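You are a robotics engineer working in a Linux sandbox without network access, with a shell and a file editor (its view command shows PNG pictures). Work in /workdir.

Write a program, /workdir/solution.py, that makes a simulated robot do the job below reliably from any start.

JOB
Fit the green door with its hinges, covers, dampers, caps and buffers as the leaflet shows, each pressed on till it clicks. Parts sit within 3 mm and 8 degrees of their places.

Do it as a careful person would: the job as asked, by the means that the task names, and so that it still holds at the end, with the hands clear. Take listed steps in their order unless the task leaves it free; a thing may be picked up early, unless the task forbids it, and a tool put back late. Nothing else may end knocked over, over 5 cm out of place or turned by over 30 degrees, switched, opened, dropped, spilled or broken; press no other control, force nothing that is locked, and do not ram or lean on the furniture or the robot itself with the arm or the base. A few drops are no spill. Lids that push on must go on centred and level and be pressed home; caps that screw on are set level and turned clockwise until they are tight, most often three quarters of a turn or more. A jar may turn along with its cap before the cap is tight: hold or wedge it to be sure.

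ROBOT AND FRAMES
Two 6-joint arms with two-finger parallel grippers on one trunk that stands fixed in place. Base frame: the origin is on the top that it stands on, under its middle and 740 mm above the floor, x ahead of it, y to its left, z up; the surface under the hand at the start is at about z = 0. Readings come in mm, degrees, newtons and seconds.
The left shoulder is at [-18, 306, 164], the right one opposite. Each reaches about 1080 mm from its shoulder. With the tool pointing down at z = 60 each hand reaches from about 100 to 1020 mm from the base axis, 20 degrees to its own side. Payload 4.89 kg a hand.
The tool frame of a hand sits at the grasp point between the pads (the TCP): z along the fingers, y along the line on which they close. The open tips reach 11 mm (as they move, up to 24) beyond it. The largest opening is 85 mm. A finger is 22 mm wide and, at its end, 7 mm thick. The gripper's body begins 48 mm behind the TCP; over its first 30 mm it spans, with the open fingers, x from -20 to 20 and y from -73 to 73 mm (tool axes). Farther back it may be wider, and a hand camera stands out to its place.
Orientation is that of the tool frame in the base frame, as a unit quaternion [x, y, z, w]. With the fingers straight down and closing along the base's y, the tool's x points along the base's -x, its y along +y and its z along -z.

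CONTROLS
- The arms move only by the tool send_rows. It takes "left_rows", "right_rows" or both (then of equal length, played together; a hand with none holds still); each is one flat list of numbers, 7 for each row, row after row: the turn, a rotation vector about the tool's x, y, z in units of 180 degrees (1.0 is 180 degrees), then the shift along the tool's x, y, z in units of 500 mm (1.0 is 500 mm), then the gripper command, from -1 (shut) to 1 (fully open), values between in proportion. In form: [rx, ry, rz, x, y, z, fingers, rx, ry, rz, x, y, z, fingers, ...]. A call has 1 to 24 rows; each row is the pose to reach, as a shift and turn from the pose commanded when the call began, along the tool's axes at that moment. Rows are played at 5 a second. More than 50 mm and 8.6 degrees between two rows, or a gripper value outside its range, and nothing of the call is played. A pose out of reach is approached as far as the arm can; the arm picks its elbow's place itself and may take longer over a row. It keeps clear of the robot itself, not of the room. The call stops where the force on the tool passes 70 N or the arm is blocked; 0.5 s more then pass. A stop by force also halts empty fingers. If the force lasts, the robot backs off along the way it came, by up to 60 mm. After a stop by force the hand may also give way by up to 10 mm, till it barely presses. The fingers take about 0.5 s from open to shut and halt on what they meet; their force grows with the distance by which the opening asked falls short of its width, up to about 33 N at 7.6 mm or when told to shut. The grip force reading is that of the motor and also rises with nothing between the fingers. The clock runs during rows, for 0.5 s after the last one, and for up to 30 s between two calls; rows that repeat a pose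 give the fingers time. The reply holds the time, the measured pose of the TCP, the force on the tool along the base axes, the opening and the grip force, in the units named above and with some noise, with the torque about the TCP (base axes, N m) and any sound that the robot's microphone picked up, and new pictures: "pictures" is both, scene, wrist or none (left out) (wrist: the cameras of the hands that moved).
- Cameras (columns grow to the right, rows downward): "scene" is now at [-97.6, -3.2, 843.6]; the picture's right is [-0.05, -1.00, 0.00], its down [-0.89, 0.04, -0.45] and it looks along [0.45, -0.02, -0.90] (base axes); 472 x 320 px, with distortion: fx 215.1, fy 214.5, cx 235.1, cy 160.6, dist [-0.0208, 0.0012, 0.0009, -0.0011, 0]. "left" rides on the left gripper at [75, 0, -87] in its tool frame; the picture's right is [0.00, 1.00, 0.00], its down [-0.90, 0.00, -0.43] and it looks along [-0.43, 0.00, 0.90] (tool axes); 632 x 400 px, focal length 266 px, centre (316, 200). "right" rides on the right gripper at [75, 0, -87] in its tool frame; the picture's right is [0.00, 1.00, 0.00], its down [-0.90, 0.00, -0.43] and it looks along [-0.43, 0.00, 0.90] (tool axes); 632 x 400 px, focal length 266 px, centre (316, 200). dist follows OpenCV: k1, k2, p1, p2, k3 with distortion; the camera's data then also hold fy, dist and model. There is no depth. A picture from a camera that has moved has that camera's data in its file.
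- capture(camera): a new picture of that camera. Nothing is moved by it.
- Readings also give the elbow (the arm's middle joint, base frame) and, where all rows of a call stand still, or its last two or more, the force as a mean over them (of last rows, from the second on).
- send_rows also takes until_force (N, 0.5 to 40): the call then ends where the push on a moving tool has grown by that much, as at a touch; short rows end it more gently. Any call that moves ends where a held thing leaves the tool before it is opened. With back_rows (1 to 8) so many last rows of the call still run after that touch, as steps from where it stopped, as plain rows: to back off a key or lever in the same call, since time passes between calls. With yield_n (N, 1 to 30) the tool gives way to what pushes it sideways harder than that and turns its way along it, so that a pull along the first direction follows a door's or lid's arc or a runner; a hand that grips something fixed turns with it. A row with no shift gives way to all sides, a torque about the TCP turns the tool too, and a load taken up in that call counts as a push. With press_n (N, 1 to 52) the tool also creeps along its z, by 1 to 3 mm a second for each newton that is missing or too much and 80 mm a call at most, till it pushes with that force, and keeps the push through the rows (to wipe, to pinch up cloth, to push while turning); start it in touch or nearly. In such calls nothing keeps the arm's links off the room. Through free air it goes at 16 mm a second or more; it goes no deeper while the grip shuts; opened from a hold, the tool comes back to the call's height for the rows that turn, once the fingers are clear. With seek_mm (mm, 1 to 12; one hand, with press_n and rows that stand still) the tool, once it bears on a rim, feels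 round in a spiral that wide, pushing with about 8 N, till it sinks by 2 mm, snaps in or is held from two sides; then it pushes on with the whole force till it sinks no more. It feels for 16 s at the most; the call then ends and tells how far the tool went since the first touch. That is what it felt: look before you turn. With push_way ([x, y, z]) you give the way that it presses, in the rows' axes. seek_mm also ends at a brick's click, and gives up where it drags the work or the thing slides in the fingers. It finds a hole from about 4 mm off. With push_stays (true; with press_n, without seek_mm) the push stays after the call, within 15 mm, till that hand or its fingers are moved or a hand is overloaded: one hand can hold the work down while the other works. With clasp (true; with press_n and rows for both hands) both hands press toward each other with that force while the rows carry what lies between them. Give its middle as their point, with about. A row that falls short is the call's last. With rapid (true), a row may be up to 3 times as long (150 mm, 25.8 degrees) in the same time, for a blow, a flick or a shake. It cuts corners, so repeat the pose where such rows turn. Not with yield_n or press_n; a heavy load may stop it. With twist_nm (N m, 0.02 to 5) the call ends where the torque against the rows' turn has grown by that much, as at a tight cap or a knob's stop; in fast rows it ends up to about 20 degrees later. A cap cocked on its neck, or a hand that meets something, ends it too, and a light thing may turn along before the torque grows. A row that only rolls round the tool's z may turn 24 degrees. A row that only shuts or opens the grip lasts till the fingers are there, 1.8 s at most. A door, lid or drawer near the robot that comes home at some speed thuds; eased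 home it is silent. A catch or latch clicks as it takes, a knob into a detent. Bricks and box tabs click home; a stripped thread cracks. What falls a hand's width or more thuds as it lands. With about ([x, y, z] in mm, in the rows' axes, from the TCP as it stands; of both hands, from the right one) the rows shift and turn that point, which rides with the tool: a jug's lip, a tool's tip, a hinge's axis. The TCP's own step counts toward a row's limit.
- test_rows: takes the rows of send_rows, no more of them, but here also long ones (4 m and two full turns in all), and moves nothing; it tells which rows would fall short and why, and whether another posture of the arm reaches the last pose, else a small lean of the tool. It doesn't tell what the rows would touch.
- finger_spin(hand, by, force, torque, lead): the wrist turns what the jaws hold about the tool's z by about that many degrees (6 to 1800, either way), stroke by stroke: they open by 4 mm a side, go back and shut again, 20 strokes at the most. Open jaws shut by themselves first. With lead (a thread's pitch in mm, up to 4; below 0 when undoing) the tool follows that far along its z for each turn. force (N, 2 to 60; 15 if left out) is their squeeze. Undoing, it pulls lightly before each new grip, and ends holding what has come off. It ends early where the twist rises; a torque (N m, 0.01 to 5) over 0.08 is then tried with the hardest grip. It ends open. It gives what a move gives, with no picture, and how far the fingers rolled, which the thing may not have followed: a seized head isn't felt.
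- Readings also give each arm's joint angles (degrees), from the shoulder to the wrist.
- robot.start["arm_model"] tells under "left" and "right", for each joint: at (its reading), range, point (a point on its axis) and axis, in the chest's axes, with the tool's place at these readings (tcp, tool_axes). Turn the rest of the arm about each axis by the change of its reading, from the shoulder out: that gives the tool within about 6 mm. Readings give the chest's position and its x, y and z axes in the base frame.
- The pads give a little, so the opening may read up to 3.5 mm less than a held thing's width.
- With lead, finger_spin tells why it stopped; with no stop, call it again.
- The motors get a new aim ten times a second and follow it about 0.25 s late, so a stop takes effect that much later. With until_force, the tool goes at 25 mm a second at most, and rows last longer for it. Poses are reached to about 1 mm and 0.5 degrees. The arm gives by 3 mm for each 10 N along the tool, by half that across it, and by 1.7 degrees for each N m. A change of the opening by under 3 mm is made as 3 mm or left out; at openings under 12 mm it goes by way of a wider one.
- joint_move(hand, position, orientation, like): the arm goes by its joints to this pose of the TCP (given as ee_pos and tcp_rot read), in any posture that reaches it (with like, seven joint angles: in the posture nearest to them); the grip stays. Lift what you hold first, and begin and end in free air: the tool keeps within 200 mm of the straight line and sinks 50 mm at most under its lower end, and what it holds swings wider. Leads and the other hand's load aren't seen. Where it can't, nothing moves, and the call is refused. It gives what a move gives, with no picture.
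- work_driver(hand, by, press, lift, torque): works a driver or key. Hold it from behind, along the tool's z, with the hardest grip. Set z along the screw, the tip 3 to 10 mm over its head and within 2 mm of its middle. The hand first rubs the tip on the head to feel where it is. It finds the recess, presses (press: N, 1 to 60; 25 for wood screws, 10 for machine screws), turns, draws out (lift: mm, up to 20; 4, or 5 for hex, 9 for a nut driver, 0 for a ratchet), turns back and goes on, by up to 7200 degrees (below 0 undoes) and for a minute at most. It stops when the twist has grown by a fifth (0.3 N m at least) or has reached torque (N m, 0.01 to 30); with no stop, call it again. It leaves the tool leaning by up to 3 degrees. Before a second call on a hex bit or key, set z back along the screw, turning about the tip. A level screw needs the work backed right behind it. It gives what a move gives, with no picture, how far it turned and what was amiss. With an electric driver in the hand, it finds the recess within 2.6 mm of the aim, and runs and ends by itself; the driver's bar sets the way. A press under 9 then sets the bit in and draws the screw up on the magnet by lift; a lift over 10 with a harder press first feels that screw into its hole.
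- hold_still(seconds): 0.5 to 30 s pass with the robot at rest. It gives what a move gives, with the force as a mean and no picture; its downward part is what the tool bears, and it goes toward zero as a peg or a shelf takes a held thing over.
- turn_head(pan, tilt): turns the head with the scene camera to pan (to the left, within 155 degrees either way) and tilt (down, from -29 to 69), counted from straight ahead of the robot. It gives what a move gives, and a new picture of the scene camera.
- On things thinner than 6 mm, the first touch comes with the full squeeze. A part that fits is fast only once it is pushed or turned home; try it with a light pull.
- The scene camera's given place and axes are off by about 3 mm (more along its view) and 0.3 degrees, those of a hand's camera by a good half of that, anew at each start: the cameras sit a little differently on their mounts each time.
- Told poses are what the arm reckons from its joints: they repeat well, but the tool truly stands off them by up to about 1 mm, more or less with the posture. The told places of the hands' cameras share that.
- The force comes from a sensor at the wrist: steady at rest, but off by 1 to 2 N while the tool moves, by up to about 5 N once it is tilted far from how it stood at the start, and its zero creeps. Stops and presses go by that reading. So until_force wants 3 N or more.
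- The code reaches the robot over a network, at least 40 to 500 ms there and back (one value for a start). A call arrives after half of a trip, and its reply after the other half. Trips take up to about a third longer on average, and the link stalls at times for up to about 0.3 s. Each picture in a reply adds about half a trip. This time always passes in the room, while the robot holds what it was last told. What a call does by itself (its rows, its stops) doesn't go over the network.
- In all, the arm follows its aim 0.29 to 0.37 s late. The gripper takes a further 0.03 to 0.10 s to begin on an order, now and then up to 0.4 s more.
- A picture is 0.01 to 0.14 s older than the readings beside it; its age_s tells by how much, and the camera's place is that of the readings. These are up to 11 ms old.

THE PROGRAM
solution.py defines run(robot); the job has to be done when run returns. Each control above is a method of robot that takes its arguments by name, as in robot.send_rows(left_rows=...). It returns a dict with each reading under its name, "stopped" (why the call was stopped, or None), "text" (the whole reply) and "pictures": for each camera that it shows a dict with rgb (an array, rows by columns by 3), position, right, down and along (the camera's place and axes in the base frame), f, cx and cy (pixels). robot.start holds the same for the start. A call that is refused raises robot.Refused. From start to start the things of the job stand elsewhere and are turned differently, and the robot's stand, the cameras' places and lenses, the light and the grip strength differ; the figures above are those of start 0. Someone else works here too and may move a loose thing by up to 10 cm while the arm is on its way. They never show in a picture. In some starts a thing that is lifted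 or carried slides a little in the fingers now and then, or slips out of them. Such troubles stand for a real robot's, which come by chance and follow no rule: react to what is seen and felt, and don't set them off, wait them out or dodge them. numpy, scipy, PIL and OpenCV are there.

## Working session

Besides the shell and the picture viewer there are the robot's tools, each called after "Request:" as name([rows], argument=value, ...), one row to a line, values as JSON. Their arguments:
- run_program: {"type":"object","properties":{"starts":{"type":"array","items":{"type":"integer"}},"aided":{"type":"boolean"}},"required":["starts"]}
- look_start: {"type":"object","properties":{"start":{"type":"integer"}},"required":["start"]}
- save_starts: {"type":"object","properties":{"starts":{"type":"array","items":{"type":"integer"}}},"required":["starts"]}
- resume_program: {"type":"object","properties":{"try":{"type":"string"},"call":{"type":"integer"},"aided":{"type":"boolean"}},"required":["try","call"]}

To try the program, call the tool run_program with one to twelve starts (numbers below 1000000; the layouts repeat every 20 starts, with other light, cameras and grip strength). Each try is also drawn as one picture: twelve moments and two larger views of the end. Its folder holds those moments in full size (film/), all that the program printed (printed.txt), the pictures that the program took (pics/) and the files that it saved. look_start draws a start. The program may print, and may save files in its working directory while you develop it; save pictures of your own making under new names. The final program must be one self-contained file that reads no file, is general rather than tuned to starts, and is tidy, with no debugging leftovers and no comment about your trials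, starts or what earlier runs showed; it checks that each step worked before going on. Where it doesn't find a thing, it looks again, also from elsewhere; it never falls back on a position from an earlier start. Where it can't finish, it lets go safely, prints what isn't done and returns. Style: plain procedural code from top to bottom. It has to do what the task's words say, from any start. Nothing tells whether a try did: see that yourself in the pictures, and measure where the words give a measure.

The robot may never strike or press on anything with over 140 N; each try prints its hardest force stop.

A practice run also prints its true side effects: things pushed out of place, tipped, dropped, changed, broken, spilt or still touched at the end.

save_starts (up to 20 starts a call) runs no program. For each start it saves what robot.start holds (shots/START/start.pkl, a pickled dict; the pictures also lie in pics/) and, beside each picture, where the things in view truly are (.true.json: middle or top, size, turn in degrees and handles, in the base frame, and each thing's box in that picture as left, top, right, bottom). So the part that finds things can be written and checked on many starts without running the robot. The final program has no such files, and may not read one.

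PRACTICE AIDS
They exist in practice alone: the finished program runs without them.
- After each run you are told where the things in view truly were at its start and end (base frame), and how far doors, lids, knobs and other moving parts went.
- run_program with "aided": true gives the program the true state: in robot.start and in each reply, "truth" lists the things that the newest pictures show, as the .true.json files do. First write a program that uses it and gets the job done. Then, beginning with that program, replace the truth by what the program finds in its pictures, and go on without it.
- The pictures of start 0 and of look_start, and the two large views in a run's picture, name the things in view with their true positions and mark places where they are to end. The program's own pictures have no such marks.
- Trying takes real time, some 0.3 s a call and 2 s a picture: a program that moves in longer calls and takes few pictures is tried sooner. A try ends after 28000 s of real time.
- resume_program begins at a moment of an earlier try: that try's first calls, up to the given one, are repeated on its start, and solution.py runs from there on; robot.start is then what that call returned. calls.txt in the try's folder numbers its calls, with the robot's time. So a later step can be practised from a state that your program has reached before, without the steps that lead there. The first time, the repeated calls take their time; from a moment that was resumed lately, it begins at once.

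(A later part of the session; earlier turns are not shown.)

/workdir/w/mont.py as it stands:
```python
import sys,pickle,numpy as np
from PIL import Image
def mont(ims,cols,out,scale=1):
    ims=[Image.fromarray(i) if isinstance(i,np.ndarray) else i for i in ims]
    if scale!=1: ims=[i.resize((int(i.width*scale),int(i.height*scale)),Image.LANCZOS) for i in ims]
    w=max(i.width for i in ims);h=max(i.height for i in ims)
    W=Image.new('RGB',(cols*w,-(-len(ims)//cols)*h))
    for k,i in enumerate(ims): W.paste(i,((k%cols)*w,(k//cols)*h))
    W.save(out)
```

```bash
cd /workdir; cat src/f_plan.py
```

```text
# ---------------------------------------------------------------- planning

PINCH = 100         # the cost of a mere pinch with the fingers' corners, which is no good for fitting a part
# The ways to take each kind: the axis along which the fingers close, the slab between the two faces,
# the area of a firm hold, the best place for its middle, and a cost.
GRIPS = {
    "hinge": [(Y, box(19, 83, -8, 8, 8.5, 21.5), 250, (31, 0, 15), 0)]
    + [(Y, shift(0, 0, 15) @ turn(X, a) @ box(19, 83, -10, 10, -4.5, 4.5), 180, (31, 0, 15), PINCH)
       for a in (-66, -48, 48, 66)],
    "cover": [(Y, box(-11, 11, -34.5, 34.5, -4, 3.5), 110, (0, 0, 1), 0),
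              (X, box(-11.5, 11.5, -34, 34, -2, 3.5), 90, (0, 0, 1), 2)],
    "damper": [(Y, box(-13, 13, -11.5, 11.5, -10, 10), 290, (0, 0, 3), 0),
               (X, box(-25, 14, -3, 3, 1.5, 7.5), 36, (-5.5, 0, 4.5), 12),
               (Z, box(-13, 13, -11, 11, -10.5, 10.5), 330, (0, 0, 0), 14)],
    "cap": [(Y, box(-14.5, 14.5, -11.2, 11.2, -6, 5.5), 180, (0, 0, 1), 0),
            (X, box(-15, 15, -11, 11, 0, 5.5), 110, (0, 0, 3), 8),
            (Z, box(-14.5, 14.5, -11, 11, -6, 6), 330, (0, 0, 0), 14)],
    "buffer": [(Y, box(-0.5, 0.5, -7, 7, 0.5, 7.5), 5.2, (0, 0, 4.5), 0),
               (Y, box(-0.5, 0.5, -3.8, 3.8, -7.5, -1), 3.2, (0, 0, -5.5), 0),
               (Z, box(-3, 3, -3, 3, -9, 9), 30, (0, 0, 0), 6),
               (Y, box(-4, -3, -6.8, 6.8, 2, 6), 1.5, (-3.5, 0, 4), PINCH)],
}
# Where a fingertip presses each kind home, and with about what force it clicks.
PRESS_SPOTS = {"hinge": (-9, 0, 2), "cover": (-1, 0, 4), "damper": (0, 0, 10.5), "cap": (0, 0, 6), "buffer": (0, 0, 9)}
CLICK_FORCE = {"hinge": 22, "cover": 18, "damper": 16, "cap": 8, "buffer": 14}
# At which shifts along its seat each kind is pressed while it is still in the grip, till it clicks.
PRESS_SHIFTS = {"hinge": (), "cover": (0, -2.6, 2.6), "damper": (0, 2.6, -2.6), "cap": (0, 2.6, -2.6), "buffer": (0,)}
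DOOR_WEIGHT, HOLD_FORCES = 7.0, (16, 26, 38, 50)
HOVER, BACK_OFF, HANDOVER_COST = 26.0, 45.0, 35.0


@functools.cache
def grasps(kind):
    """All grasps of a kind: tool poses in the part's frame, with widths, costs, families and fingertip corners."""
    found, (margin, pitch) = [], (1.2, 1.0) if kind == "buffer" else (0.5, 3.0)
    for number, (axis, slab, enough, aim, extra) in enumerate(GRIPS[kind]):
        half = norm(slab[:3, :3], axis=0)
        axes = slab[:3, :3] / half
        across, width = axes[:, axis], 2 * half[axis]
        counts = [1 if k == axis else max(1, round(3 * half[k])) for k in range(3)]
        face = put(slab, list(itertools.product(*((2 * np.arange(n) + 1) / n - 1 for n in counts)))) - aim
        cell = 8 * half.prod() / width / len(face)
        tips = [(x, y * (width / 2 + 3), tip_reach(width)) for x in (-10.7, 10.7) for y in (-1, 1)]
        for degrees, offset in itertools.product(range(0, 360, 15), np.arange(-48, 55, pitch)):
            way = axes @ turn(axis, degrees)[:3, (axis + 1) % 3]
            side = np.cross(across, way)
            beside = face[np.abs(face @ side - offset) < 10.9 - margin]
            ahead = beside @ way
            for short in np.r_[-4:6:1.0, 6:17:2.0] if len(beside) else ():
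                depth = ahead.max() - short
                held = (ahead < depth - margin) & (ahead > depth - 30)
                share = held.sum() * cell / enough
                for flip in (1, -1) if share > 0.45 else ():
                    T = shift(*(aim + offset * side + (depth - tip_reach(width)) * way))
                    T[:3, :3] = np.c_[flip * side, flip * across, way]
                    cost = (extra + 25 * max(0, 1 - share) + 0.25 * norm(beside[held].mean(0)) + 0.1 * abs(offset)
                            + 2 * max(0, 3.5 - depth + ahead[held].mean()) + 0.05 * abs(short)
                            + 7 * (kind == "hinge" and T[X, X] > 0))
                    found.append((T, width, cost, hash((number, degrees, flip, round(offset / 6))), put(T, tips)))
    return SimpleNamespace(**dict(zip(("pose", "width", "cost", "family", "tips"), map(np.array, zip(*found)))))


@functools.cache
def own_cost(kind, k):
    """How near the fingers come, in a grasp, to those pieces of the part that they are not to touch."""
    g = grasps(kind)
    gripper = g.pose[k] @ gripper_boxes(g.width[k] + 4 + (g.cost[k] >= PINCH))
    return 10 * shortfall(box_gap(gripper, MODELS[kind].boxes, 3), 0.9, 1.9)


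def shortfall(gap, least, wanted):
    """A cost from 0, at the wanted gap, to 1 at the least one, and endless below that."""
    return np.inf if gap < least else (max(0.0, wanted - gap) / (wanted - least)) ** 2


def boxes_near(boxes, point, distance):
    return boxes[point_gaps(point, boxes) < distance]


def swept_fingers(width, gape):
    """Boxes round the fingers as they come along the tool's z and shut from the gape to the width."""
    wide, half_shut = gripper_boxes(gape)[:10], gripper_boxes((width + gape) / 2)[:10:5]
    return np.concatenate([wide, half_shut, shift(0, 0, -15) @ wide, shift(0, 0, -35) @ wide])


def room_cost(tool, width, gapes, boxes):
    """How tight it is for the gripper to come to a pose and to open or shut there; and the gape to use."""
    shut = tool @ gripper_boxes(width)
    tight = 12 * shortfall(min(box_gap(shut[:10], boxes, 3), box_gap(shut[10:], boxes, 9) - 6), 0.6, 2.0)
    best = np.inf, None
    for wider, cost in gapes if tight < np.inf else ():
        gape = min(width + wider, FULL_OPEN)
        gap = box_gap(tool @ swept_fingers(width, gape), boxes, 3)
        best = min(best, (cost + 12 * shortfall(gap, 0.4, 2.0), gape), key=lambda b: b[0])
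        if best[0] < cost + 2:
            break
    return tight + best[0], best[1]


def reach_cost(hand, poses, boxes, other=None):
    """How awkward these tool poses are for an arm; endless if it can't take one of them."""
    postures = [solve_arm(hand, T) for T in poses]
    if any(q is None for q in postures) or np.ptp(postures, axis=0).max() > 45:
        return np.inf
    q = np.array(postures)
    gap = arm_gap(hand, q, hand_balls(40), boxes, other or base_balls(OTHER[hand]), hand_too=False).min()
    shoulder = ball_gap(*arm_balls(hand, q[0], hand_balls(40)), *base_balls(OTHER[hand], 8))
    limit = np.minimum(q - JOINT_LOW - (0, 0, 9, 0, 0, 0), JOINT_HIGH - q).min()
    return 8 * shortfall(gap, 6, 30) + 4 * shortfall(limit, 1, 15) + min(30, max(0, 30 - shoulder))


def way_out(load, tool, boxes):
    """A free way for the hand with a part, as a shift: up, or more or less back along the tool."""
    load = np.concatenate([load, tool @ gripper_boxes(0)[10:]])
    higher = boxes[corners(boxes)[:, :, Z].max(1) > corners(load)[:, :, Z].min() + 14]
    start = min(box_gap(load, higher), 1) - 1.5
    for way in (UP, unit(UP - tool[:3, Z]), -tool[:3, Z], unit(2 * UP - 3 * tool[:3, Z] * (1, 1, 0))):
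        if all(box_gap(shift(*way * far) @ load, higher, 3) > start for far in (6, 14, 24, 36, BACK_OFF)):
            return way * BACK_OFF
    return None


PICK_GAPES = ((20, 0), (12, 3), (7, 8), (4, 16))
RELEASE_GAPES = ((12, 0), (7, 2), (4, 6))


def lean_cost(tilt):
    return np.where(tilt < 64, tilt / 8 + (tilt / 22) ** 2, np.inf)


def arm_cost(hand, tool, boxes, kind, seat):
    """The cost of a hand's coming to a tool pose, and at a seat that of the other's holding the door."""
    way = [tool, shift(0, 0, BACK_OFF) @ tool, tool @ shift(0, 0, -BACK_OFF)]
    across = abs(tool[Y, 3] - W.board[Y, 3]) / 25 * (near_hand(tool[:3, 3]) != hand)
    cost = reach_cost(hand, way, boxes) + across
    return cost if seat is None or cost == np.inf else cost + plan_hold(hand, way, kind, seat)[0]


def make_stop(kind, pose, seat, grasp, width, gapes, near):
    """What it takes to get the fingers to a part at a pose, and away again."""
    tool = pose @ grasp
    tight, gape = room_cost(tool, width, gapes, near)
    way = way_out(pose @ MODELS[kind].boxes, tool, near) if tight < np.inf else None
    return SimpleNamespace(cost=np.inf if way is None else tight, gape=gape, way=way, grasp=grasp, width=width,
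                           pose=pose, seat=seat, lift=0 if seat is None else (inv(W.door @ seat) @ pose)[Z, 3])


def make_site(kind, pose, boxes, gapes, firm, seat=None, extra=0.0):
    """A pose at which a part is to be taken or left, with a first guess at the cost of each grasp there."""
    g = grasps(kind)
    tilt = np.degrees(np.arccos(np.clip(-g.pose[:, :3, Z] @ pose[Z, :3], -1, 1)))
    guess = extra + lean_cost(tilt) + np.where((g.cost >= PINCH) & firm, np.inf, 0)
    gaps = point_gaps(put(pose, g.tips[guess < np.inf]), boxes_near(boxes, pose[:3, 3], 90)).min((1, 2), initial=9)
    guess[guess < np.inf] += np.where(gaps < 0.6, np.inf, 12 * (np.maximum(0, 2 - gaps) / 1.4) ** 2)
    return SimpleNamespace(kind=kind, pose=pose, seat=seat, gapes=gapes, guess=guess, boxes=boxes,
                           near=boxes_near(boxes, pose[:3, 3], 230), arms={}, room={})


def site_cost(site, hand, k, limit):
    """The cost of a grasp at a site for a hand, or anything above the limit once that is passed."""
    g = grasps(site.kind)
    tool = site.pose @ g.pose[k]
    key = hand, *np.round(tool[:3, :3].ravel() * 8), *np.round(tool[:3, 3] / 20)
    if key not in site.arms:
        site.arms[key] = arm_cost(hand, tool, site.boxes, site.kind, site.seat)
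    cost = site.guess[k] + site.arms[key]
    if cost >= limit or own_cost(site.kind, k) == np.inf:
        return np.inf
    if k not in site.room:
        site.room[k] = make_stop(site.kind, site.pose, site.seat, g.pose[k], g.width[k], site.gapes, site.near)
    return cost + site.room[k].cost + own_cost(site.kind, k) / 2


def stop_at(site, hand, k):
    return SimpleNamespace(hand=hand, effort=site_cost(site, hand, k, np.inf), **vars(site.room[k]))


def in_order(table):
    """The finite entries of a table, least first, as (value, row, column)."""
    rows, columns = np.nonzero(np.isfinite(table))
    order = np.argsort(table[rows, columns])
    return zip(table[rows, columns][order], rows[order], columns[order])


def plan_direct(pick, places):
    best, tries = SimpleNamespace(cost=np.inf), 0
    own = grasps(pick.kind).cost
    for guess, j, k in in_order(np.array([own + pick.guess + place.guess for place in places])):
        tries += best.cost < np.inf
        if guess >= best.cost - 20 * (tries > 600):
            break
        for hand in HANDS:
            cost = own[k] + site_cost(pick, hand, k, best.cost - own[k] - places[j].guess[k])
            if cost < best.cost:
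                cost += site_cost(places[j], hand, k, best.cost - cost)
            if cost < best.cost:
                best = SimpleNamespace(cost=cost, pick=stop_at(pick, hand, k), place=stop_at(places[j], hand, k),
                                       meeting=None)
    return best


def good_stops(sites, hand, count):
    """The best grasps at these sites for a hand, no two of one family."""
    g, found = grasps(sites[0].kind), {}
    for _, j, k in in_order(np.array([g.cost + site.guess for site in sites])):
        if len(found) >= count:
            break
        old = found.get(g.family[k], (np.inf,))[0]
        cost = g.cost[k] + site_cost(sites[j], hand, k, old - g.cost[k])
        if cost < old:
            found[g.family[k]] = cost, stop_at(sites[j], hand, k)
    return list(found.values())


def plan_meeting(giver, taker, boxes):
    """Where in the air a part is best passed from one grasp to the other: (cost, its pose)."""
    best = np.inf, None
    turns = Rotation.random(500, random_state=1).as_matrix()
    tilts = sum(np.degrees(np.arccos(-turns[:, Z] @ stop.grasp[:3, Z])) ** 2 for stop in (giver, taker)) / 1000
    for R, tilt in sorted(zip(turns, tilts), key=lambda t: t[1])[:200]:
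        for place in (0, -60, 130), (0, 20, 150), (0, -40, 210):
            pose = shift(*put(W.board, place))
            pose[:3, :3], cost, balls = R, tilt + place[Z] / 60, None
            for stop in giver, taker:
                way = [pose @ stop.grasp @ shift(0, 0, -back) for back in (0, BACK_OFF)]
                cost += reach_cost(stop.hand, way, boxes, balls) if cost < best[0] else np.inf
                if cost < best[0] and balls is None:
                    balls = arm_balls(stop.hand, solve_arm(stop.hand, way[0]), hand_balls(0)[:0])
                if cost < best[0] and box_gap(way[0] @ gripper_boxes(50), boxes) < 20:
                    cost = np.inf
            if cost < best[0]:
                best = cost, pose
    return best


def plan_handover(pick, places, limit):
    """Take the part with one hand and pass it to the other, which gets a better hold of it."""
    pairs, best = [], SimpleNamespace(cost=limit)
    for hand in HANDS:
        givers = good_stops([pick], hand, 60)
        for (a, giver), (b, taker) in itertools.product(givers, good_stops(places, OTHER[hand], 24) if givers else ()):
            pairs.append((HANDOVER_COST + a + b, giver, taker))
    meetings = 0
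    for cost, giver, taker in sorted(pairs, key=lambda pair: pair[0]):
        if cost >= best.cost or meetings > (8 if best.cost < limit else 40):
            break
        for one, two, wider in (giver, taker, 10), (taker, giver, 14):
            gape = min(one.width + wider, FULL_OPEN)
            moving = np.concatenate([swept_fingers(one.width, gape), gripper_boxes(one.width)])
            if cost < best.cost:
                cost += 8 * shortfall(box_gap(one.grasp @ moving, two.grasp @ gripper_boxes(two.width), 4), 1.4, 3.5)
        if cost < best.cost:
            meetings += 1
            more, pose = plan_meeting(giver, taker, pick.boxes)
            if cost + more < best.cost:
                best = SimpleNamespace(cost=cost + more, pick=giver, place=taker, meeting=pose)
    return best


def plan_carry(part, goals):
    """The best way to bring a part to one of the goals, each (pose, seat or None, cost); or None."""
    boxes, firm = scene_boxes(part), any(seat is not None for _, seat, _ in goals)
    pick = make_site(part.kind, part.pose, widened(boxes, 1.2 * (part.bumps % 3)), PICK_GAPES, firm)
    pick.guess += W.random.uniform(0, 3 * part.setbacks, len(pick.guess))
    places = [make_site(part.kind, pose, boxes, RELEASE_GAPES, firm, seat, cost) for pose, seat, cost in goals]
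    best = plan_direct(pick, places)
    if best.cost > (HANDOVER_COST + 15 if firm else 3 * PINCH):
        best = min(best, plan_handover(pick, places, best.cost), key=lambda plan: plan.cost)
    return best if best.cost < np.inf else None


def plan_leave(hand, goals):
    """At which of the goals a hand can best leave its part, held as it is, if need be from a little higher; or None."""
    part, boxes, best = W.load[hand], scene_boxes(), (np.inf, None)
    for goal, seat, extra in goals:
        for lift in (0, 3, 6, 12) if seat is None else (0, 1.5, 3):
            pose = shift(0, 0, lift) @ goal
            tool = pose @ inv(part.in_hand)
            cost = extra + 5 * lift + lean_cost(angle(tool[:3, Z], -UP))
            if cost < best[0]:
                stop = make_stop(part.kind, pose, seat, inv(part.in_hand), W.width[hand], RELEASE_GAPES,
                                 boxes_near(boxes, pose[:3, 3], 230))
                cost += stop.cost
            if cost < best[0] and stop.lift < 6.6:
                cost += arm_cost(hand, tool, boxes, part.kind, seat)
                best = min(best, (cost, SimpleNamespace(hand=hand, **vars(stop))), key=lambda b: b[0])
    return best[1]


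def seat_goals(kind):
    """The free seats for a kind. A buffer may be let go with its stem part way in."""
    lifts = ((0, 0), (3, 3), (5, 7)) if kind == "buffer" else ((0, 0),)
    return [(W.door @ seat @ twin @ shift(0, 0, lift), seat @ twin, cost) for seat in free_seats(kind)
            for twin in twins(kind)[::3 if kind == "buffer" else 1] for lift, cost in lifts]


def work_boxes():
    """The room that the work on the hinges needs beside the door."""
    return W.door @ np.array(CUPS) @ box(0, 90, -15, 15, -40, 40)


def rest_goals(part, lying, on_door):
    """Places with room all round to lay a part down: best upright, else on its side or as it was lying."""
    model, start = MODELS[part.kind], lying[:3, 3]
    things = np.concatenate([W.board @ SURROUNDINGS[1:], W.board @ BOARD_BOXES[1:], work_boxes(),
                             part_boxes(p for p in W.parts if p is not part)])
    with_door = np.concatenate([things, W.door @ MODELS["door"].boxes])
    grounds = [(W.board @ shift(0, 0, BOARD_TOP), 385 - model.radius, 135 - model.radius, with_door),
               (W.board @ shift(0, -215, 0), 300, 20, np.concatenate([with_door, HEAD_POST]))]
    if on_door:
        grounds.append((W.door @ shift(0, -15, 0), 100, 20, things[point_gaps(W.door[:3, 3], things) > 26]))
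    attitudes = [(turn(Y, 90 * (part.kind == "buffer")), 0), (shift(*-start) @ lying, 40)]
    if part.kind in ("damper", "cap") and lying[Z, Z] < -0.5:
        attitudes += [(turn(X, 90), 20), (turn(X, -90), 20)]
    spots = []
    for ground, half_x, half_y, boxes in grounds:
        points = ground_grid(ground, half_x, half_y, 20).reshape(-1, 3)
        room = point_gaps(points + 5 * UP, boxes).min(1) - model.radius
        reach = norm(np.abs(points[:, :2]) - SHOULDER[:2], axis=1)
        costs = (np.maximum(0, 55 - room) / 3 + np.maximum(0, 330 - reach) / 20 + norm(points - start, axis=1) / 50
                 + np.maximum(0, 230 - points[:, X]) / 10 + W.random.uniform(0, 2, len(points)))
        for _ in range(2):
            k = costs.argmin()
            if room[k] > 8:
                spots.append((costs[k], points[k], ground))
            costs[norm(points - points[k], axis=1) < 120] = np.inf
    goals = []
    for cost, point, ground in sorted(spots, key=lambda spot: spot[0])[:3]:
        for (attitude, more), yaw in itertools.product(attitudes, np.arange(0, 360, 45) + W.random.uniform(0, 45)):
            pose = turn(Z, yaw) @ attitude @ shift(*-model.middle)
            pose = shift(0, 0, 0.5 - put(pose, model.points)[:, Z].min()) @ pose
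            goals.append((shift(*point - ground[:3, 3]) @ ground @ pose, None, cost + more))
    return goals


def plan_next(part):
    """Plan to carry a part to its seat or else aside, also if it is much better got at for that; or None.

    For a part that is hard to get at, the arms dare to come nearer to the robot, which stops them if that is too near.
    """
    best = np.inf, None, 0
    for W.daring, aside in itertools.product((0, 6, 12), (False, True)):
        extra = 2 * W.daring + (10 + 20 * part.moves) * aside
        if extra + 20 < best[0]:
            plan = plan_carry(part, rest_goals(part, part.pose, True) if aside else seat_goals(part.kind))
            if plan is not None:
                trouble = plan.cost if aside else plan.pick.effort
                trouble += W.random.uniform(0, 5 * part.setbacks) * (trouble > 30)
                best = min(best, (extra + trouble, plan, W.daring), key=lambda b: b[0])
    _, plan, W.daring = best
    return plan


def steadiness(kind, seat, holds, force):
    """How far inside its bearing the load on the door stays, when it is held at points and a part is pressed on."""
    if W.bearing is None or differs("door", W.bearing[0], W.door) > 2:
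        points = door_bearing()
        W.bearing = W.door, ConvexHull(np.concatenate([points + c for c in circle(1, 4)])).equations
    spot = put(seat, PRESS_SPOTS[kind])[:2]
    loads = [(force * holds + push * spot) / (DOOR_WEIGHT + force + push) for push in (0, 1.2 * CLICK_FORCE[kind] + 3)]
    return -(np.array(loads) @ W.bearing[1][:, :2].T + W.bearing[1][:, 2]).max((0, 2))


def fingertip_pose(point, yaw, lean=0.0, toward=0.0):
    """The tool with its shut fingertips on a point; its top leans that much toward a heading."""
    tilt = turn(Z, toward) @ turn(Y, lean) @ turn(Z, -toward)
    return shift(*point) @ tilt @ turn(Z, yaw) @ DOWN @ shift(0, 0, -tip_reach(0))


def plan_hold(worker, work_poses, kind, seat):
    """How the other hand is to hold the door while a part is pressed on: (cost, tool pose or None, force)."""
    if steadiness(kind, seat, np.zeros((1, 2)), 0)[0] > 14:
        return 0, None, 0
    hand, boxes, extra = OTHER[worker], scene_boxes(), hand_balls(0)
    middles, radii = arm_balls(worker, np.array([solve_arm(worker, T) for T in work_poses]), hand_balls(60))
    work = middles.reshape(-1, 3), np.tile(radii, len(work_poses))
    holds = ground_grid(np.eye(4), 160, 80, 20).reshape(-1, 3)
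    margins = np.array([steadiness(kind, seat, holds[:, :2], force) for force in HOLD_FORCES])
    strains = np.where(margins < 3, np.inf, np.maximum(0, 28 - margins) / 3 + np.array(HOLD_FORCES)[:, None] / 12)
    points = put(W.door, holds)
    room = norm(points[:, None] - middles[0, -20:], axis=2).min(1)
    costs = strains.min(0) + np.maximum(0, 230 - room) / 25 + norm(points - W.shoulder[hand], axis=1) / 300
    holes = W.door @ np.concatenate([CUPS @ box(-18, 18, -18, 18, 0, 1), BUFFER_HOLES @ box(-1, 1, -1, 1, 0, 1)])
    costs[(room < 70) | (point_gaps(points, np.concatenate([part_boxes(W.parts), holes])).min(1) < 26)] = np.inf
    best = np.inf, None, 0
    for _ in range(10):
        k = costs.argmin()
        if costs[k] + 0.5 >= best[0]:
            break
        away = np.degrees(np.arctan2(*(points[k] - middles[0, -20])[1::-1]))
        for lean, yaw in [(0, a) for a in range(0, 360, 45)] + list(itertools.product((15, 30), (90, 270))):
            cost = costs[k] + lean / 8
            pose = fingertip_pose(points[k], away + yaw, lean, away)
            q = solve_arm(hand, pose) if cost + 0.5 < best[0] else None
            if q is not None:
                cost += 14 * shortfall(ball_gap(*arm_balls(hand, q, extra), *work), 16, 70) + abs(q[5]) / 400
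            if q is not None and cost < best[0]:
                cost += reach_cost(hand, [pose, shift(0, 0, 30) @ pose], boxes, base_balls(worker))
                if cost < best[0] and box_gap(shift(0, 0, 15) @ pose @ gripper_boxes(0), boxes) > 8:
                    best = cost, pose, HOLD_FORCES[strains[:, k].argmin()]
        costs[norm(points - points[k], axis=1) < 30] = np.inf
    return best


def plan_press(part, seat):
    """How a hand is to press on a part with its shut fingertips: (hand, tool pose at the touch), or None."""
    boxes, best = scene_boxes(part), (np.inf, None)
    near = boxes_near(scene_boxes(), part.pose[:3, 3], 230)
    spot = put(part.pose, PRESS_SPOTS[part.kind])
    for hand, lean, yaw in itertools.product(HANDS, (0, 12, -12, 24, -24), range(0, 360, 15)):
        pose = W.door @ fingertip_pose(put(inv(W.door), spot), yaw, lean, yaw + 90)
        q = solve_arm(hand, pose)
        if q is not None and hand != W.holder:
            cost = abs(lean) / 2 + np.abs(q - posture(hand)).max() / 30 + norm(tool_pose(hand)[:3, 3] - spot) / 80
            if cost < best[0]:
                cost += 8 * shortfall(box_gap(shift(0, 0, 4 + abs(lean) / 8) @ pose @ gripper_boxes(0), near), 0.3, 3)
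            if cost < best[0]:
                way = [pose, shift(0, 0, 25) @ pose]
                cost += reach_cost(hand, way, boxes, standing_balls(OTHER[hand]) if W.holder else None)
            if cost < best[0] and W.holder is None:
                cost += plan_hold(hand, way, part.kind, seat)[0]
            if cost < best[0]:
                best = cost, (hand, pose)
    return best[1]


def on_board(point):
    return (np.abs(put(inv(W.board), point)[:2]) < (390, 140)).all()


def shove_moves(part):
    """The shifts by which a part can slide along the ground, each with the cost of the place that it comes to."""
    model, moves = MODELS[part.kind], []
    points, middle = put(part.pose, model.at) + UP, middle_of(part)
    boxes = boxes_near(scene_boxes(part), middle, 320)
    higher = boxes[corners(boxes)[:, :, Z].max(1) > points[:, Z].min() + 2]
    least = min(0, point_gaps(points, higher).min(initial=0)) - 1
    for way in np.c_[circle(1, 24), np.zeros(24)] @ W.board[:3, :3].T:
        for far in range(10, 130, 10):
            end, room = middle + way * far, point_gaps(points + way * far, higher).min(initial=99)
            if room < least or end[X] < min(130, middle[X]) or on_board(middle) > on_board(end):
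                break
            if far % 30 == 0:
                cost = (far / 20 + max(0, 280 - norm(np.abs(end[:2]) - SHOULDER[:2])) / 4 + max(0, 25 - room) / 2
                        + norm(end - W.board[:3, 3]) / 12 + W.random.uniform(0, 4))
                moves.append((cost, way * far))
    return sorted(moves, key=lambda move: move[0])


def plan_shove(thing, boxes, moves, heights, spread):
    """How a hand can push a thing, given by its boxes, by one of the moves; or None.

    Its fingertips are at one of these heights, and spread that far or else shut.
    """
    middle, best = np.average(thing[:, :3, 3], 0, np.abs(np.linalg.det(thing))), (np.inf, None)
    leans = [(0, 0)] + list(itertools.product((20, 35, 50), range(0, 360, 45)))
    shapes = {(spread, 0), (spread, 180), (0, 0), (0, 90), (0, 180), (0, 270)}
    for (extra, move), (lean, toward), (width, roll), height in itertools.product(moves, leans, shapes, heights):
        way, fingers = unit(move), gripper_boxes(width)
        yaw = math.degrees(math.atan2(way[Y], way[X]))
        pose = fingertip_pose(middle, yaw + roll, lean, yaw + toward)
        narrow = (spread - width) / 3 + 5 * (width == roll % 180 == 0)
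        cost = extra + lean_cost(lean) + width * abs(pose[Z, Y]) + narrow + (height - heights[0]) / 2
        if cost >= best[0] or all(solve_arm(hand, pose) is None for hand in HANDS):
            continue
        pose = shift(0, 0, height - corners(pose @ fingers)[..., Z].min()) @ pose
        while box_gap(pose @ fingers, thing) < 3:
            pose = shift(*-2 * way) @ pose
        path = [shift(*share * (move + 4 * way)) @ pose for share in np.linspace(0, 1, 7)]
        cost += 8 * shortfall(min(box_gap(T @ fingers, boxes, 4) for T in path), 1.5, 4)
        for hand in HANDS if cost < best[0] else ():
            total = cost + sum(reach_cost(hand, [T, shift(0, 0, BACK_OFF) @ T], boxes) for T in path[::3]) / 3
            if total < best[0]:
                best = total, SimpleNamespace(hand=hand, start=pose, end=path[-1], width=width)
    return best[1]
```

```bash
cd /workdir; cat src/g_act.py src/z_run.py
```

```text
# ---------------------------------------------------------------- handling

def go(hand, pose, width=None):
    q = solve_arm(hand, pose)
    if q is None:
        raise Setback(f"the {hand} arm can't reach {np.round(pose[:3, 3])}")
    travel(hand, q, width)


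def back_off(hand, way, far):
    """Draw back from something that the hand may be pressing on."""
    goal = shift(*way * far) @ tool_pose(hand)
    slide(hand, goal, 8)
    if apart(tool_pose(hand), goal)[0] > 3:
        slide(hand, goal, 8)


def ease(hand, zero):
    """Give way till the hand bears on nothing, without letting go."""
    for _ in range(3):
        extra = force(hand) - zero
        if norm(extra) < 3:
            return
        T = tool_pose(hand)
        slide(hand, shift(*0.15 * (extra + T[:3, Z] * (T[:3, Z] @ extra))) @ T, 2, rest=1)


def come_down(hand, goal, way, slow, limit):
    """Go to a pose along a way, over the last stretch by feel; tells how far short of it the hand has stopped."""
    above_it = shift(*-way * slow) @ goal
    if slide(hand, above_it, 5, rest=1, until_force=8):
        return (goal[:3, 3] - tool_pose(hand)[:3, 3]) @ way
    settle(hand, above_it)
    slide(hand, goal, 1.5, until_force=limit)
    return (goal[:3, 3] - tool_pose(hand)[:3, 3]) @ way


def close_on(part, pose, stop):
    """From the stand-off, bring the open fingers round a part and shut them."""
    hand, goal = stop.hand, pose @ stop.grasp
    short = come_down(hand, goal, goal[:3, Z], 8, 5)
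    if short > 2:
        part.bumps += 1
        back_off(hand, -goal[:3, Z], BACK_OFF - short)
        raise Setback(f"the fingers met something on the way to the {part.kind}")
    if bore_round(pose) is not None:
        slide(hand, shift(0, 0, -5) @ goal, 0.8, until_force=4)
    off = (inv(tool_pose(hand)) @ goal)[:3, 3]
    set_fingers(hand, 0, 3)
    if abs(opening(hand) - stop.width + 1) > 3:
        set_fingers(hand, stop.gape)
        back_off(hand, -goal[:3, Z], BACK_OFF)
        raise Setback(f"the fingers did not shut rightly on the {part.kind}")
    W.width[hand] = stop.width
    return shift(off[X], 0, off[Z]) @ inv(stop.grasp)


def pick_up(part, stop, views):
    hand, model = stop.hand, MODELS[part.kind]
    go(hand, part.pose @ stop.grasp @ shift(0, 0, -BACK_OFF), stop.gape)
    view = take_view(hand)
    pose, score = fit(model, part.pose, [view], COARSE[2:], blinds(part), (part.pose, 2))
    hidden = len(edges_seen(model, part.pose, view, blinds(part))[0]) < 25
    if not hidden and (score < 0.25 or differs(part.kind, pose, part.pose) > 4):
        raise Setback(f"the {part.kind} is no longer as it was seen")
    part.pose, _ = refine(part, part.pose, views + [view], FINE)
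    part.in_hand = close_on(part, part.pose, stop)
    part.lying, part.pose, part.clicked, W.load[hand] = part.pose, None, False, part
    start = tool_pose(hand)
    if slide(hand, shift(*stop.way * 0.3) @ start, 4, until_force=20) or slide(hand, shift(*stop.way) @ start, 12):
        let_go(hand, stop.gape)
        raise Setback(f"the {part.kind} did not come up freely")


def let_go(hand, gape):
    """Open the fingers and draw back; the part is taken to stay where it is."""
    part, W.load[hand] = W.load[hand], None
    part.pose, part.in_hand = tool_pose(hand) @ part.in_hand, None
    set_fingers(hand, gape)
    back_off(hand, -tool_pose(hand)[:3, Z], BACK_OFF)


def hand_over(part, giver, taker, meeting):
    """Pass the part to the other hand in the air."""
    go(giver.hand, meeting @ inv(part.in_hand))
    pose = tool_pose(giver.hand) @ part.in_hand
    W.holder = giver.hand
    try:
        go(taker.hand, pose @ taker.grasp @ shift(0, 0, -BACK_OFF), min(taker.width + 14, FULL_OPEN))
    finally:
        W.holder = None
    view = take_view(taker.hand)
    check_hand(giver.hand, take_view(giver.hand), view)
    pose, view.boxes = tool_pose(giver.hand) @ part.in_hand, view.bare
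    pose, _ = fit(MODELS[part.kind], pose, [view], FINE, hold=(pose, (15, 15, 15, 1e4, 1e4, 1e4)))
    part.in_hand = close_on(part, pose, SimpleNamespace(**{**vars(taker), "gape": W.grip[taker.hand]}))
    W.load[giver.hand], W.load[taker.hand] = None, part
    set_fingers(giver.hand, giver.width + 10)
    back_off(giver.hand, -tool_pose(giver.hand)[:3, Z], BACK_OFF)


def lay_down(part, stop):
    hand, way = stop.hand, -unit(stop.way)
    go(hand, shift(*stop.way) @ stop.pose @ inv(part.in_hand))
    check_hand(hand, take_view(hand))
    short = come_down(hand, shift(*way * 3) @ stop.pose @ inv(part.in_hand), way, 12, 4)
    if short > 12:
        back_off(hand, -way, BACK_OFF - short)
        raise Setback(f"something is in the way where the {part.kind} was to be laid")
    let_go(hand, stop.gape)


def shove(plan):
    """Push a thing along the ground with the fingertips; tells by how much the hand has moved."""
    hand = plan.hand
    go(hand, shift(0, 0, BACK_OFF) @ plan.start, plan.width)
    make_way(OTHER[hand], arm_balls(hand, solve_arm(hand, plan.end), hand_balls(plan.width)), 65)
    if come_down(hand, plan.start, -UP, 15, 5) < 3:
        slide(hand, plan.end, 5, until_force=15)
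    moved = (tool_pose(hand) - plan.start)[:3, 3] * (1, 1, 0)
    back_off(hand, unit((plan.start - plan.end)[:3, 3]), 5)
    back_off(hand, UP, BACK_OFF)
    return moved


def roll_buffer(part, goal):
    """Roll a buffer that lies on its side toward a point, under the shut fingertips."""
    top, across = put(part.pose, (-6.85, 0, 4)), part.pose[:3, Y]
    way = (goal - top) * (1, 1, 0)
    yaw = math.degrees(math.atan2(across[Y], across[X]))
    poses = {(hand, a): fingertip_pose(top - way / 2, yaw + a) for hand in HANDS for a in (0, 180)}
    hand, a = min(poses, key=lambda key: reach_cost(key[0], [poses[key]], scene_boxes(part)))
    go(hand, shift(0, 0, 25) @ poses[hand, a], 0)
    come_down(hand, shift(0, 0, -3) @ poses[hand, a], -UP, 8, 3)
    slide(hand, shift(*way + across * (way @ across)) @ tool_pose(hand), 1.5, rest=2, press_n=5)
    slide(hand, shift(0, 0, 5) @ tool_pose(hand), 1)
    back_off(hand, UP, BACK_OFF)


def hold_door(worker, work_poses, kind, seat):
    """Have the other hand hold the door down, if the press would tip it."""
    if any(solve_arm(worker, pose) is None for pose in work_poses):
        raise Setback(f"the {worker} arm can't reach the seat")
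    cost, pose, push = plan_hold(worker, work_poses, kind, seat)
    if cost == np.inf:
        raise Setback("the door can't be held down for that")
    if pose is None:
        return
    hand, normal = OTHER[worker], W.door[:3, Z]
    go(hand, shift(*normal * 20) @ pose, 0)
    W.holder = hand
    if not -3.5 < come_down(hand, shift(*-normal * 4) @ pose, -normal, 9, 4) - 4 < 6:
        W.door_known = False
        raise Setback("the hand did not meet the door where it was")
    way = [float(v) for v in -normal @ pose[:3, :3]]
    play(hand, [tool_pose(hand)] * 6, press_n=push, push_way=way, push_stays=True)


def leave_door():
    if W.holder is not None:
        hand, W.holder = W.holder, None
        back_off(hand, UP, 45)


def feel_in(hand, way):
    """Feel round on a rim, with a light push, for where the part goes in."""
    pose = tool_pose(hand)
    play(hand, [pose] * 3, press_n=9, seek_mm=3, push_way=[float(v) for v in way @ pose[:3, :3]])


def press(hand, kind, zero, height):
    """Press toward the door in small steps till the part clicks, the force is ample or the door gives way."""
    way, clicks = -W.door[:3, Z], W.clicks
    for _ in range(16):
        pushing = (zero - force(hand)) @ way
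        if W.clicks > clicks or pushing > (CLICK_FORCE[kind] + 14 if height() < 5 else 12) or height() < -4.5:
            return
        step = np.clip(0.25 * (CLICK_FORCE[kind] - pushing), 1, 3)
        slide(hand, shift(*way * step) @ tool_pose(hand), 1, rest=1)


def lies_on(kind, pose, seat):
    """Whether a part lies near enough to its seat to be pressed home."""
    far = 3.5 if kind in ("hinge", "buffer") else 2.3
    return any(differs(kind, pose, W.door @ seat @ shift(0, 0, up)) < far for up in range(-1, 7))


def put_on(part, stop):
    """Set the part on its seat and, where the grip allows it, press it home. Tells whether it has clicked."""
    hand, seat, clicks = stop.hand, stop.seat, W.clicks

    def tool(up, along=0.0):
        return W.door @ seat @ shift(along, 0, up) @ inv(part.in_hand)

    def height():
        return (inv(W.door @ seat) @ tool_pose(hand) @ part.in_hand)[Z, 3]

    def look_again(views):
        check_hand(hand, views[-1])
        track_door(views, seat if len(views) > 1 else None)
        moved = differs(part.kind, W.door @ seat @ shift(0, 0, stop.lift), stop.pose)
        if differs(part.kind, part.in_hand, inv(stop.grasp)) < 1.5 and moved < 6:
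            return stop
        anew = plan_leave(hand, [goal for goal in seat_goals(part.kind) if np.allclose(goal[1], seat)])
        if anew is None:
            raise Setback(f"the {part.kind} or the door has shifted")
        return anew

    go(hand, tool(stop.lift + BACK_OFF))
    stop = look_again([take_view(hand)])
    hold_door(hand, [tool(stop.lift), tool(stop.lift + BACK_OFF)], part.kind, seat)
    aside = glance(hand, tool(HOVER))
    go(hand, tool(HOVER))
    stop = look_again([aside, take_view(hand)])
    zero, down = force(hand), -W.door[:3, Z]
    come_down(hand, tool(stop.lift if stop.lift > 1 else -2), down, 14 - stop.lift, 4)
    if max(stop.lift + 2, 2.5 if part.kind == "cover" else 5) < height() < 14:
        feel_in(hand, down)
    if height() > (10 if part.kind == "hinge" else 7):
        back_off(hand, -down, BACK_OFF - height())
        raise Setback(f"the {part.kind} did not go into its seat")
    for along in PRESS_SHIFTS[part.kind] if stop.lift < 1 else ():
        if along and W.clicks == clicks:
            slide(hand, tool(3, along / 3), 2)
            come_down(hand, tool(-2, along), down, 5, 4)
        if W.clicks == clicks:
            press(hand, part.kind, zero, height)
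    ease(hand, zero)
    let_go(hand, stop.gape)
    if W.clicks == clicks:
        pose, score = fit(MODELS[part.kind], part.pose, [take_view(hand)], COARSE, blinds(part), (part.pose, 3))
        if score < 0.3 or not lies_on(part.kind, pose, seat):
            raise Setback(f"the {part.kind} is not seen to lie on its seat")
    return W.clicks > clicks


def press_home(part, seat):
    """Press a part that lies on its seat with the shut fingertips. Tells whether it has clicked."""
    plan, clicks = plan_press(part, seat), W.clicks
    if plan is None:
        raise Setback(f"no finger can get at the {part.kind}")
    (hand, pose), up = plan, W.door[:3, Z]

    def height():
        return put(inv(W.door @ seat) @ tool_pose(hand), (0, 0, tip_reach(0)))[Z] - PRESS_SPOTS[part.kind][Z]

    go(hand, shift(*up * 22) @ pose, 0)
    if W.holder is None:
        hold_door(hand, [pose, shift(*up * 22) @ pose], part.kind, seat)
    zero, lift = force(hand), max(0, (inv(W.door @ seat) @ part.pose)[Z, 3])
    come_down(hand, shift(*-up * (lift + 2)) @ pose, -up, lift + 7, 4)
    if height() < 12:
        press(hand, part.kind, zero, height)
    back_off(hand, up, BACK_OFF)
    return W.clicks > clicks
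# ---------------------------------------------------------------- the job

def begin(robot):
    W.robot, W.reading, W.clicks, W.random = robot, {}, 0, np.random.default_rng(0)
    note(robot.start)
    W.grip = {hand: min(opening(hand), FULL_OPEN) for hand in HANDS}
    W.load, W.width, W.holder = dict.fromkeys(HANDS), dict.fromkeys(HANDS), None
    W.board, W.door, W.door_known, W.bearing = None, None, False, None
    W.balked, W.daring = {hand: [] for hand in HANDS}, 0
    W.parts = [new_part(kind) for kind in KINDS for _ in SEATS[kind]]
    W.shoulder = {"left": SHOULDER, "right": put(MIRROR, SHOULDER)}
    W.mount, W.rise = {camera: np.eye(4) for camera in (*HANDS, "scene")}, np.eye(4)
    W.gains = {camera: np.ones(3) for camera in W.mount}
    views = [make_view(camera, picture) for camera, picture in robot.start["pictures"].items()]
    W.camera = {view.camera: inv(view.tool) @ view.told for view in views if view.camera in HANDS}
    return views


def take_stock(views):
    """Find the board, the door and the parts."""
    for pan, tilt in (0, 62), (25, 55), (-25, 55), (None, None):
        W.board, W.door = rough_board(views), rough_door(views)
        if W.board is not None or pan is None:
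            break
        views = views + [make_view("scene", note(W.robot.turn_head(pan=pan, tilt=tilt))["pictures"]["scene"])]
    if W.board is None:
        raise Setback("the board can't be found")
    views = survey(SURVEY)
    find_board(views)
    if not find_door(views):
        search_door()
    balance_colours(views)
    W.door_known = calibrate(views) > 0.4
    find_parts(views)


def hand_with(part):
    return next((hand for hand in HANDS if W.load[hand] is part), None)


def take(part, plan, views):
    if plan.pick.hand != views[-1].camera:
        seen = part.pose
        with contextlib.suppress(NoView):
            views = inspect(part, [plan.pick.hand])
        if differs(part.kind, part.pose, seen) > 5:
            raise Setback(f"the {part.kind} is no longer as it was seen")
        part.pose = min((part.pose @ twin for twin in twins(part.kind)), key=lambda pose: apart(pose, seen)[1])
    pick_up(part, plan.pick, views)
    if plan.meeting is not None:
        hand_over(part, plan.pick, plan.place, plan.meeting)


def shove_aside(part):
    bore = bore_round(part.pose)
    if part.kind == "buffer" and bore is not None:
        return roll_buffer(part, bore)
    levels, W.daring = put(part.pose, MODELS[part.kind].points)[:, Z], 6 * (part.setbacks % 3)
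    plan = plan_shove(part_boxes([part]), scene_boxes(part), shove_moves(part)[:20],
                      np.arange(levels.min() + 4, levels.max() - 3, 8)[:2], 24 * (part.kind in ("hinge", "cover")))
    if plan is None:
        raise Setback(f"the fingers can't get at a {part.kind}")
    part.pose = shift(*shove(plan)) @ part.pose


def move_aside(part, plan, views):
    """Bring a part to where there is room round it; with no plan to carry it, push it."""
    if plan is None:
        return shove_aside(part)
    take(part, plan, views)
    lay_down(part, plan.place)
    part.moves += 1


def put_down(part, on_door=True):
    """Lay down a part that is in a hand."""
    hand = hand_with(part)
    stop = (plan_leave(hand, rest_goals(part, part.lying, on_door))
            or plan_leave(hand, rest_goals(part, DOWN @ part.in_hand, on_door)))
    if stop is None:
        raise Setback(f"there is no place to lay the {part.kind}")
    lay_down(part, stop)


def confirm(part, seat, clicked):
    """See whether a part that was pressed on sits at its place."""
    hand = min(HANDS, key=lambda hand: norm(tool_pose(hand)[:3, 3] - middle_of(part)) + 200 * (hand == W.holder))
    leave_door()
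    part.pose, part.clicked = W.door @ seat, clicked or part.clicked
    view = take_view(hand)
    pose, score = fit(MODELS[part.kind], part.pose, [view], FINE, blinds(part), (part.pose, 5))
    if not clicked or score < 0.3 or differs(part.kind, pose, part.pose) > 2.5:
        track_door(inspect(part))
        if differs(part.kind, part.pose, W.door @ seat) > (4 if part.clicked else 2):
            W.door_known = False
            raise Setback(f"the {part.kind} does not sit at its place")
        part.presses += 1
        if not part.clicked and part.presses < 3:
            raise Setback(f"the {part.kind} has not clicked")
    part.seat, part.pose = seat, W.door @ seat
    W.balked = {hand: [] for hand in HANDS}


def work_on(part):
    """Take the next steps with a part, from whatever state it is in."""
    hand, W.daring = hand_with(part), 0
    if not W.door_known:
        search_door()
    if hand is not None:
        check_hand(hand, take_view(hand))
        stop = plan_leave(hand, seat_goals(part.kind)) if part.setbacks % 3 else None
        if stop is None:
            return put_down(part)
    else:
        if part.pose is None:
            search_part(part)
        views = inspect(part)
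        seat = next((seat for _, seat, _ in seat_goals(part.kind) if lies_on(part.kind, part.pose, seat)), None)
        if seat is not None and part.setbacks % 4 != 3:
            return confirm(part, seat, press_home(part, seat))
        plan = plan_next(part)
        if plan is None or plan.place.seat is None:
            part.setbacks += 1
            return move_aside(part, plan, views)
        take(part, plan, views)
        stop = plan.place
    confirm(part, stop.seat, put_on(part, stop) or press_home(part, stop.seat))


def clear_work_room():
    """Push the door back if it lies too near the leaflet. Take those parts away that door or hinges would run into."""
    gap = box_gap(work_boxes(), W.board @ SURROUNDINGS[1:3])
    move = W.board[:3, Y] * (gap - 22) * (gap < -5)
    room = shift(*move) @ np.concatenate([work_boxes(), W.door @ MODELS["door"].boxes if move.any() else NO_BOXES])
    for part in W.parts:
        if part.kind != "hinge" and part.pose is not None and box_gap(part_boxes([part]), room) < 12:
            views = inspect(part)
            move_aside(part, plan_carry(part, rest_goals(part, part.pose, False)), views)
    if move.any():
        others = np.concatenate([fixed_boxes(), part_boxes(W.parts)])
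        plan = plan_shove(W.door @ MODELS["door"].boxes, others, [(0, move)], [W.door[Z, 3] - 9], 80)
        if plan is None:
            raise Setback("the door can't be pushed off the leaflet")
        W.door_known = False
        set_door(shift(*shove(plan)) @ W.door)
        search_door()


def attempt(step, *arguments):
    """Try a step; after a setback or any other fault, say so and take the holding hand off the door."""
    try:
        step(*arguments)
        return True
    except Exception as trouble:
        print(f"Setback: {trouble}.")
        with contextlib.suppress(Setback, W.robot.Refused):
            leave_door()
        return False


def fit_parts():
    for kind in KINDS:
        while todo := [part for part in W.parts if part.kind == kind and part.seat is None]:
            part = next((p for p in W.load.values() if p is not None), min(todo, key=lambda p: p.setbacks // 4))
            if part.setbacks > 24:
                return
            if part.kind != kind:
                part.setbacks += not attempt(put_down, part, False)
            elif not attempt(work_on, part):
                part.setbacks += 1


def withdraw(hand):
    """Lay down what the hand still holds and raise it clear of the work."""
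    if W.load[hand] is not None:
        put_down(W.load[hand])
    make_way(hand, (put(W.door, [(x, 0, 0) for x in (-120, 0, 120)]), np.full(3, 150.0)))


def run(robot):
    views = begin(robot)
    if attempt(take_stock, views) or attempt(take_stock, views):
        attempt(clear_work_room)
        fit_parts()
        for hand in HANDS:
            attempt(withdraw, hand)
    missing = [part.kind for part in W.parts if part.seat is None]
    print("Not fitted: " + ", ".join(missing) + "." if missing else "All parts are fitted.")
```

```bash
cd /workdir; cat /tmp/q5.py; cat w/dev.py; cat w/sub.py; cat w/lg.sh; cat build.sh
```

```text
exec(open('/workdir/w/dev.py').read())
views,log=load_run('023_start39')
st=pickle.loads(log[0][2]); vars(W).update(st)
print([ (v.number,v.camera) for v in views[:22]], len(views))
sv=views[:12]
for v in sv: v.image*=W.gains[v.camera]
for p in W.parts:
    if p.kind in('cover','cap','buffer'): p.pose=None
seeds=find_seeds('cover',sv,W.board@shift(0,-40,0),540,290,10)
for s in seeds:
    pose,val=locate('cover',s,sv); print(s.round(),None if pose is None else pose[:3,3].round(),round(val,2))
at_view(views[46]); p=[p for p in W.parts if p.kind=='cover' and p.seat is None][0]
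T=shift(516.2,266.6,9.7)@turn(Z,-1.3)@turn(Y,18.3)@turn(X,-5)
T2=shift(516.4,148.6,4)@turn(X,180)
sheet([draw('cover',T,views[45],310,r=90),draw('cover',T,views[46],310,r=90),draw('cover',T2,views[53],310,r=90),draw('cover',T2,views[54],310,r=90)],4)
for t,vs in ((T,views[45:47]),(T2,views[53:55])): print(colour_share('cover',t,vs))
import sys,pickle,json,time,glob,os
sys.path.insert(0,'/workdir/w')
SRC=sorted(glob.glob('/workdir/src/[a-z]_*.py'))
for f in SRC: exec(compile(open(f).read(),f,'exec'))
from mont import mont
np.set_printoptions(precision=2,suppress=True,linewidth=170)
def truth(s):
    out={}
    for f in glob.glob(f'/workdir/shots/{s%20}/pics/*.true.json'):
        for o in json.load(open(f))['things']: out[(o['name'],tuple(o['centre']))]=o
    return list(out.values())
def load_start(s):
    return begin(SimpleNamespace(start=pickle.load(open(f'/workdir/shots/{s}/start.pkl','rb'))))
def load_run(name):
    d=pickle.load(open(f'/workdir/runs/{name}/dev.pkl','rb'))
    s=int(name.split('start')[1])
    if not hasattr(W,'camera'): load_start(s%20)
    for k,v in d['state'].items(): setattr(W,k,v)
    views=[]
    for i,x in enumerate(d['views']):
        v=SimpleNamespace(**x); v.rgb=cv2.imdecode(x['png'],1); v.image=cv2.GaussianBlur(v.rgb.astype(np.float32),(0,0),0.6); v.number=i; views.append(v)
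    return views,d['log']
def draw(kind,T,view,size=260,r=None,boxes=NO_BOXES,gamma=0.7,dots=True):
    m=MODELS[kind]; e=edges_seen(m,T,view,boxes)
    uv=project(view,put(T,m.points))[0]
    c=(uv.min(0)+uv.max(0))/2; r=r or (uv.max(0)-uv.min(0)).max()/2+10; sc=size/(2*r)
    A=np.array([[sc,0,size/2-c[0]*sc],[0,sc,size/2-c[1]*sc]])
    im=cv2.warpAffine(view.rgb,A,(size,size),flags=cv2.INTER_CUBIC)
    im=(255*(im/255.)**gamma).astype(np.uint8)
    if dots and len(e[0]):
        for p in project(view,put(T,e[1]))[0]@A[:,:2].T+A[:,2]: cv2.circle(im,(int(round(p[0])),int(round(p[1]))),1,(255,0,255),-1)
    return im
def at_view(v):
    _at(v)
    for p in W.parts: p.bumps=getattr(p,"bumps",0); p.moves=getattr(p,"moves",0)
def _at(v):
    vars(W).update(pickle.loads(v.state)); W.daring=getattr(W,"daring",0)
def draw2(kind,T,view,size=310,boxes=NO_BOXES,gamma=0.6):
    m=MODELS[kind]; e=edges_seen(m,T,view,boxes)
    uv=project(view,put(T,m.points))[0]
    c=(uv.min(0)+uv.max(0))/2; r=(uv.max(0)-uv.min(0)).max()/2+10; sc=size/(2*r)
    A=np.array([[sc,0,size/2-c[0]*sc],[0,sc,size/2-c[1]*sc]])
    im=(255*(cv2.warpAffine(view.rgb,A,(size,size),flags=cv2.INTER_CUBIC)/255.)**gamma).astype(np.uint8)
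    if len(e[0]):
        off,clear,_,_=edge_offsets(m,T,view,e,1.5); g=clear*np.exp(-0.5*(off/0.7)**2)
        for p,x in zip(project(view,put(T,e[1]))[0]@A[:,:2].T+A[:,2],g): cv2.circle(im,(int(round(p[0])),int(round(p[1]))),1,(0,0,255) if x>0.6 else (255,255,0) if x>0.3 else (255,0,0),-1)
    return im
def sheet(ims,cols=5):
    ims=ims+[np.zeros_like(ims[0])]*(-len(ims)%cols)
    cv2.imwrite('/tmp/o.png',np.vstack([np.hstack(ims[i:i+cols]) for i in range(0,len(ims),cols)])[...,::-1])
def inhand(v,check=True):
    at_view(v); p=W.load[v.camera]
    if check: check_hand(v.camera,v)
    return draw2(p.kind,v.tool@p.in_hand,SimpleNamespace(**{**vars(v),'boxes':v.bare}))
def inspected(views,n,kind):
    at_view(views[n]); v=views[n]
    p=min((p for p in W.parts if p.kind==kind and p.pose is not None and p.seat is None),key=lambda p:norm(project(v,p.pose[:3,3])[0]-v.centre))
    globals()['look_round']=lambda *a: views[n-1:n+1]
    inspect(p); return [draw2(kind,p.pose,x,boxes=blinds(p)) for x in views[n-1:n+1]]
def sub(path, old, new, count=1):
    path='/workdir/'+path
    s=open(path).read()
    assert old in s, (path, old)
    open(path,'w').write(s.replace(old,new,count))
def between(path, a, b, new):
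    path='/workdir/'+path
    s=open(path).read(); i=s.index(a); j=s.index(b,i) if b else len(s)
    open(path,'w').write(s[:i]+new+s[j:])
#!/bin/bash
# lg.sh RUN pattern
grep -E "$2" /workdir/runs/$1/log.txt | sed -E 's/^ +//; s/ c[0-9]+ v/ v/; s/\. /\ /g; s/\.\]/]/g; s/-0([] ])/0\1/g; s/ +/ /g; s/true-mine\(tool\)/err/' | cut -c1-${3:-170}
#!/bin/bash
# build.sh            -> clean solution.py ; build.sh dev [experiment.py] -> with hooks
cd /workdir
python3 - "$@" <<'P'
import glob,sys
parts=[open(f).read().strip('\n') for f in sorted(glob.glob('src/[a-z]_*.py'))]
if len(sys.argv)>1:
    parts+= [open(f).read().strip('\n') for f in ['w/hooks.py']+sys.argv[2:]]
open('solution.py','w').write('\n\n\n'.join(parts)+'\n')
P
python3 -c "import ast;ast.parse(open('solution.py').read())" && wc -l solution.py
```

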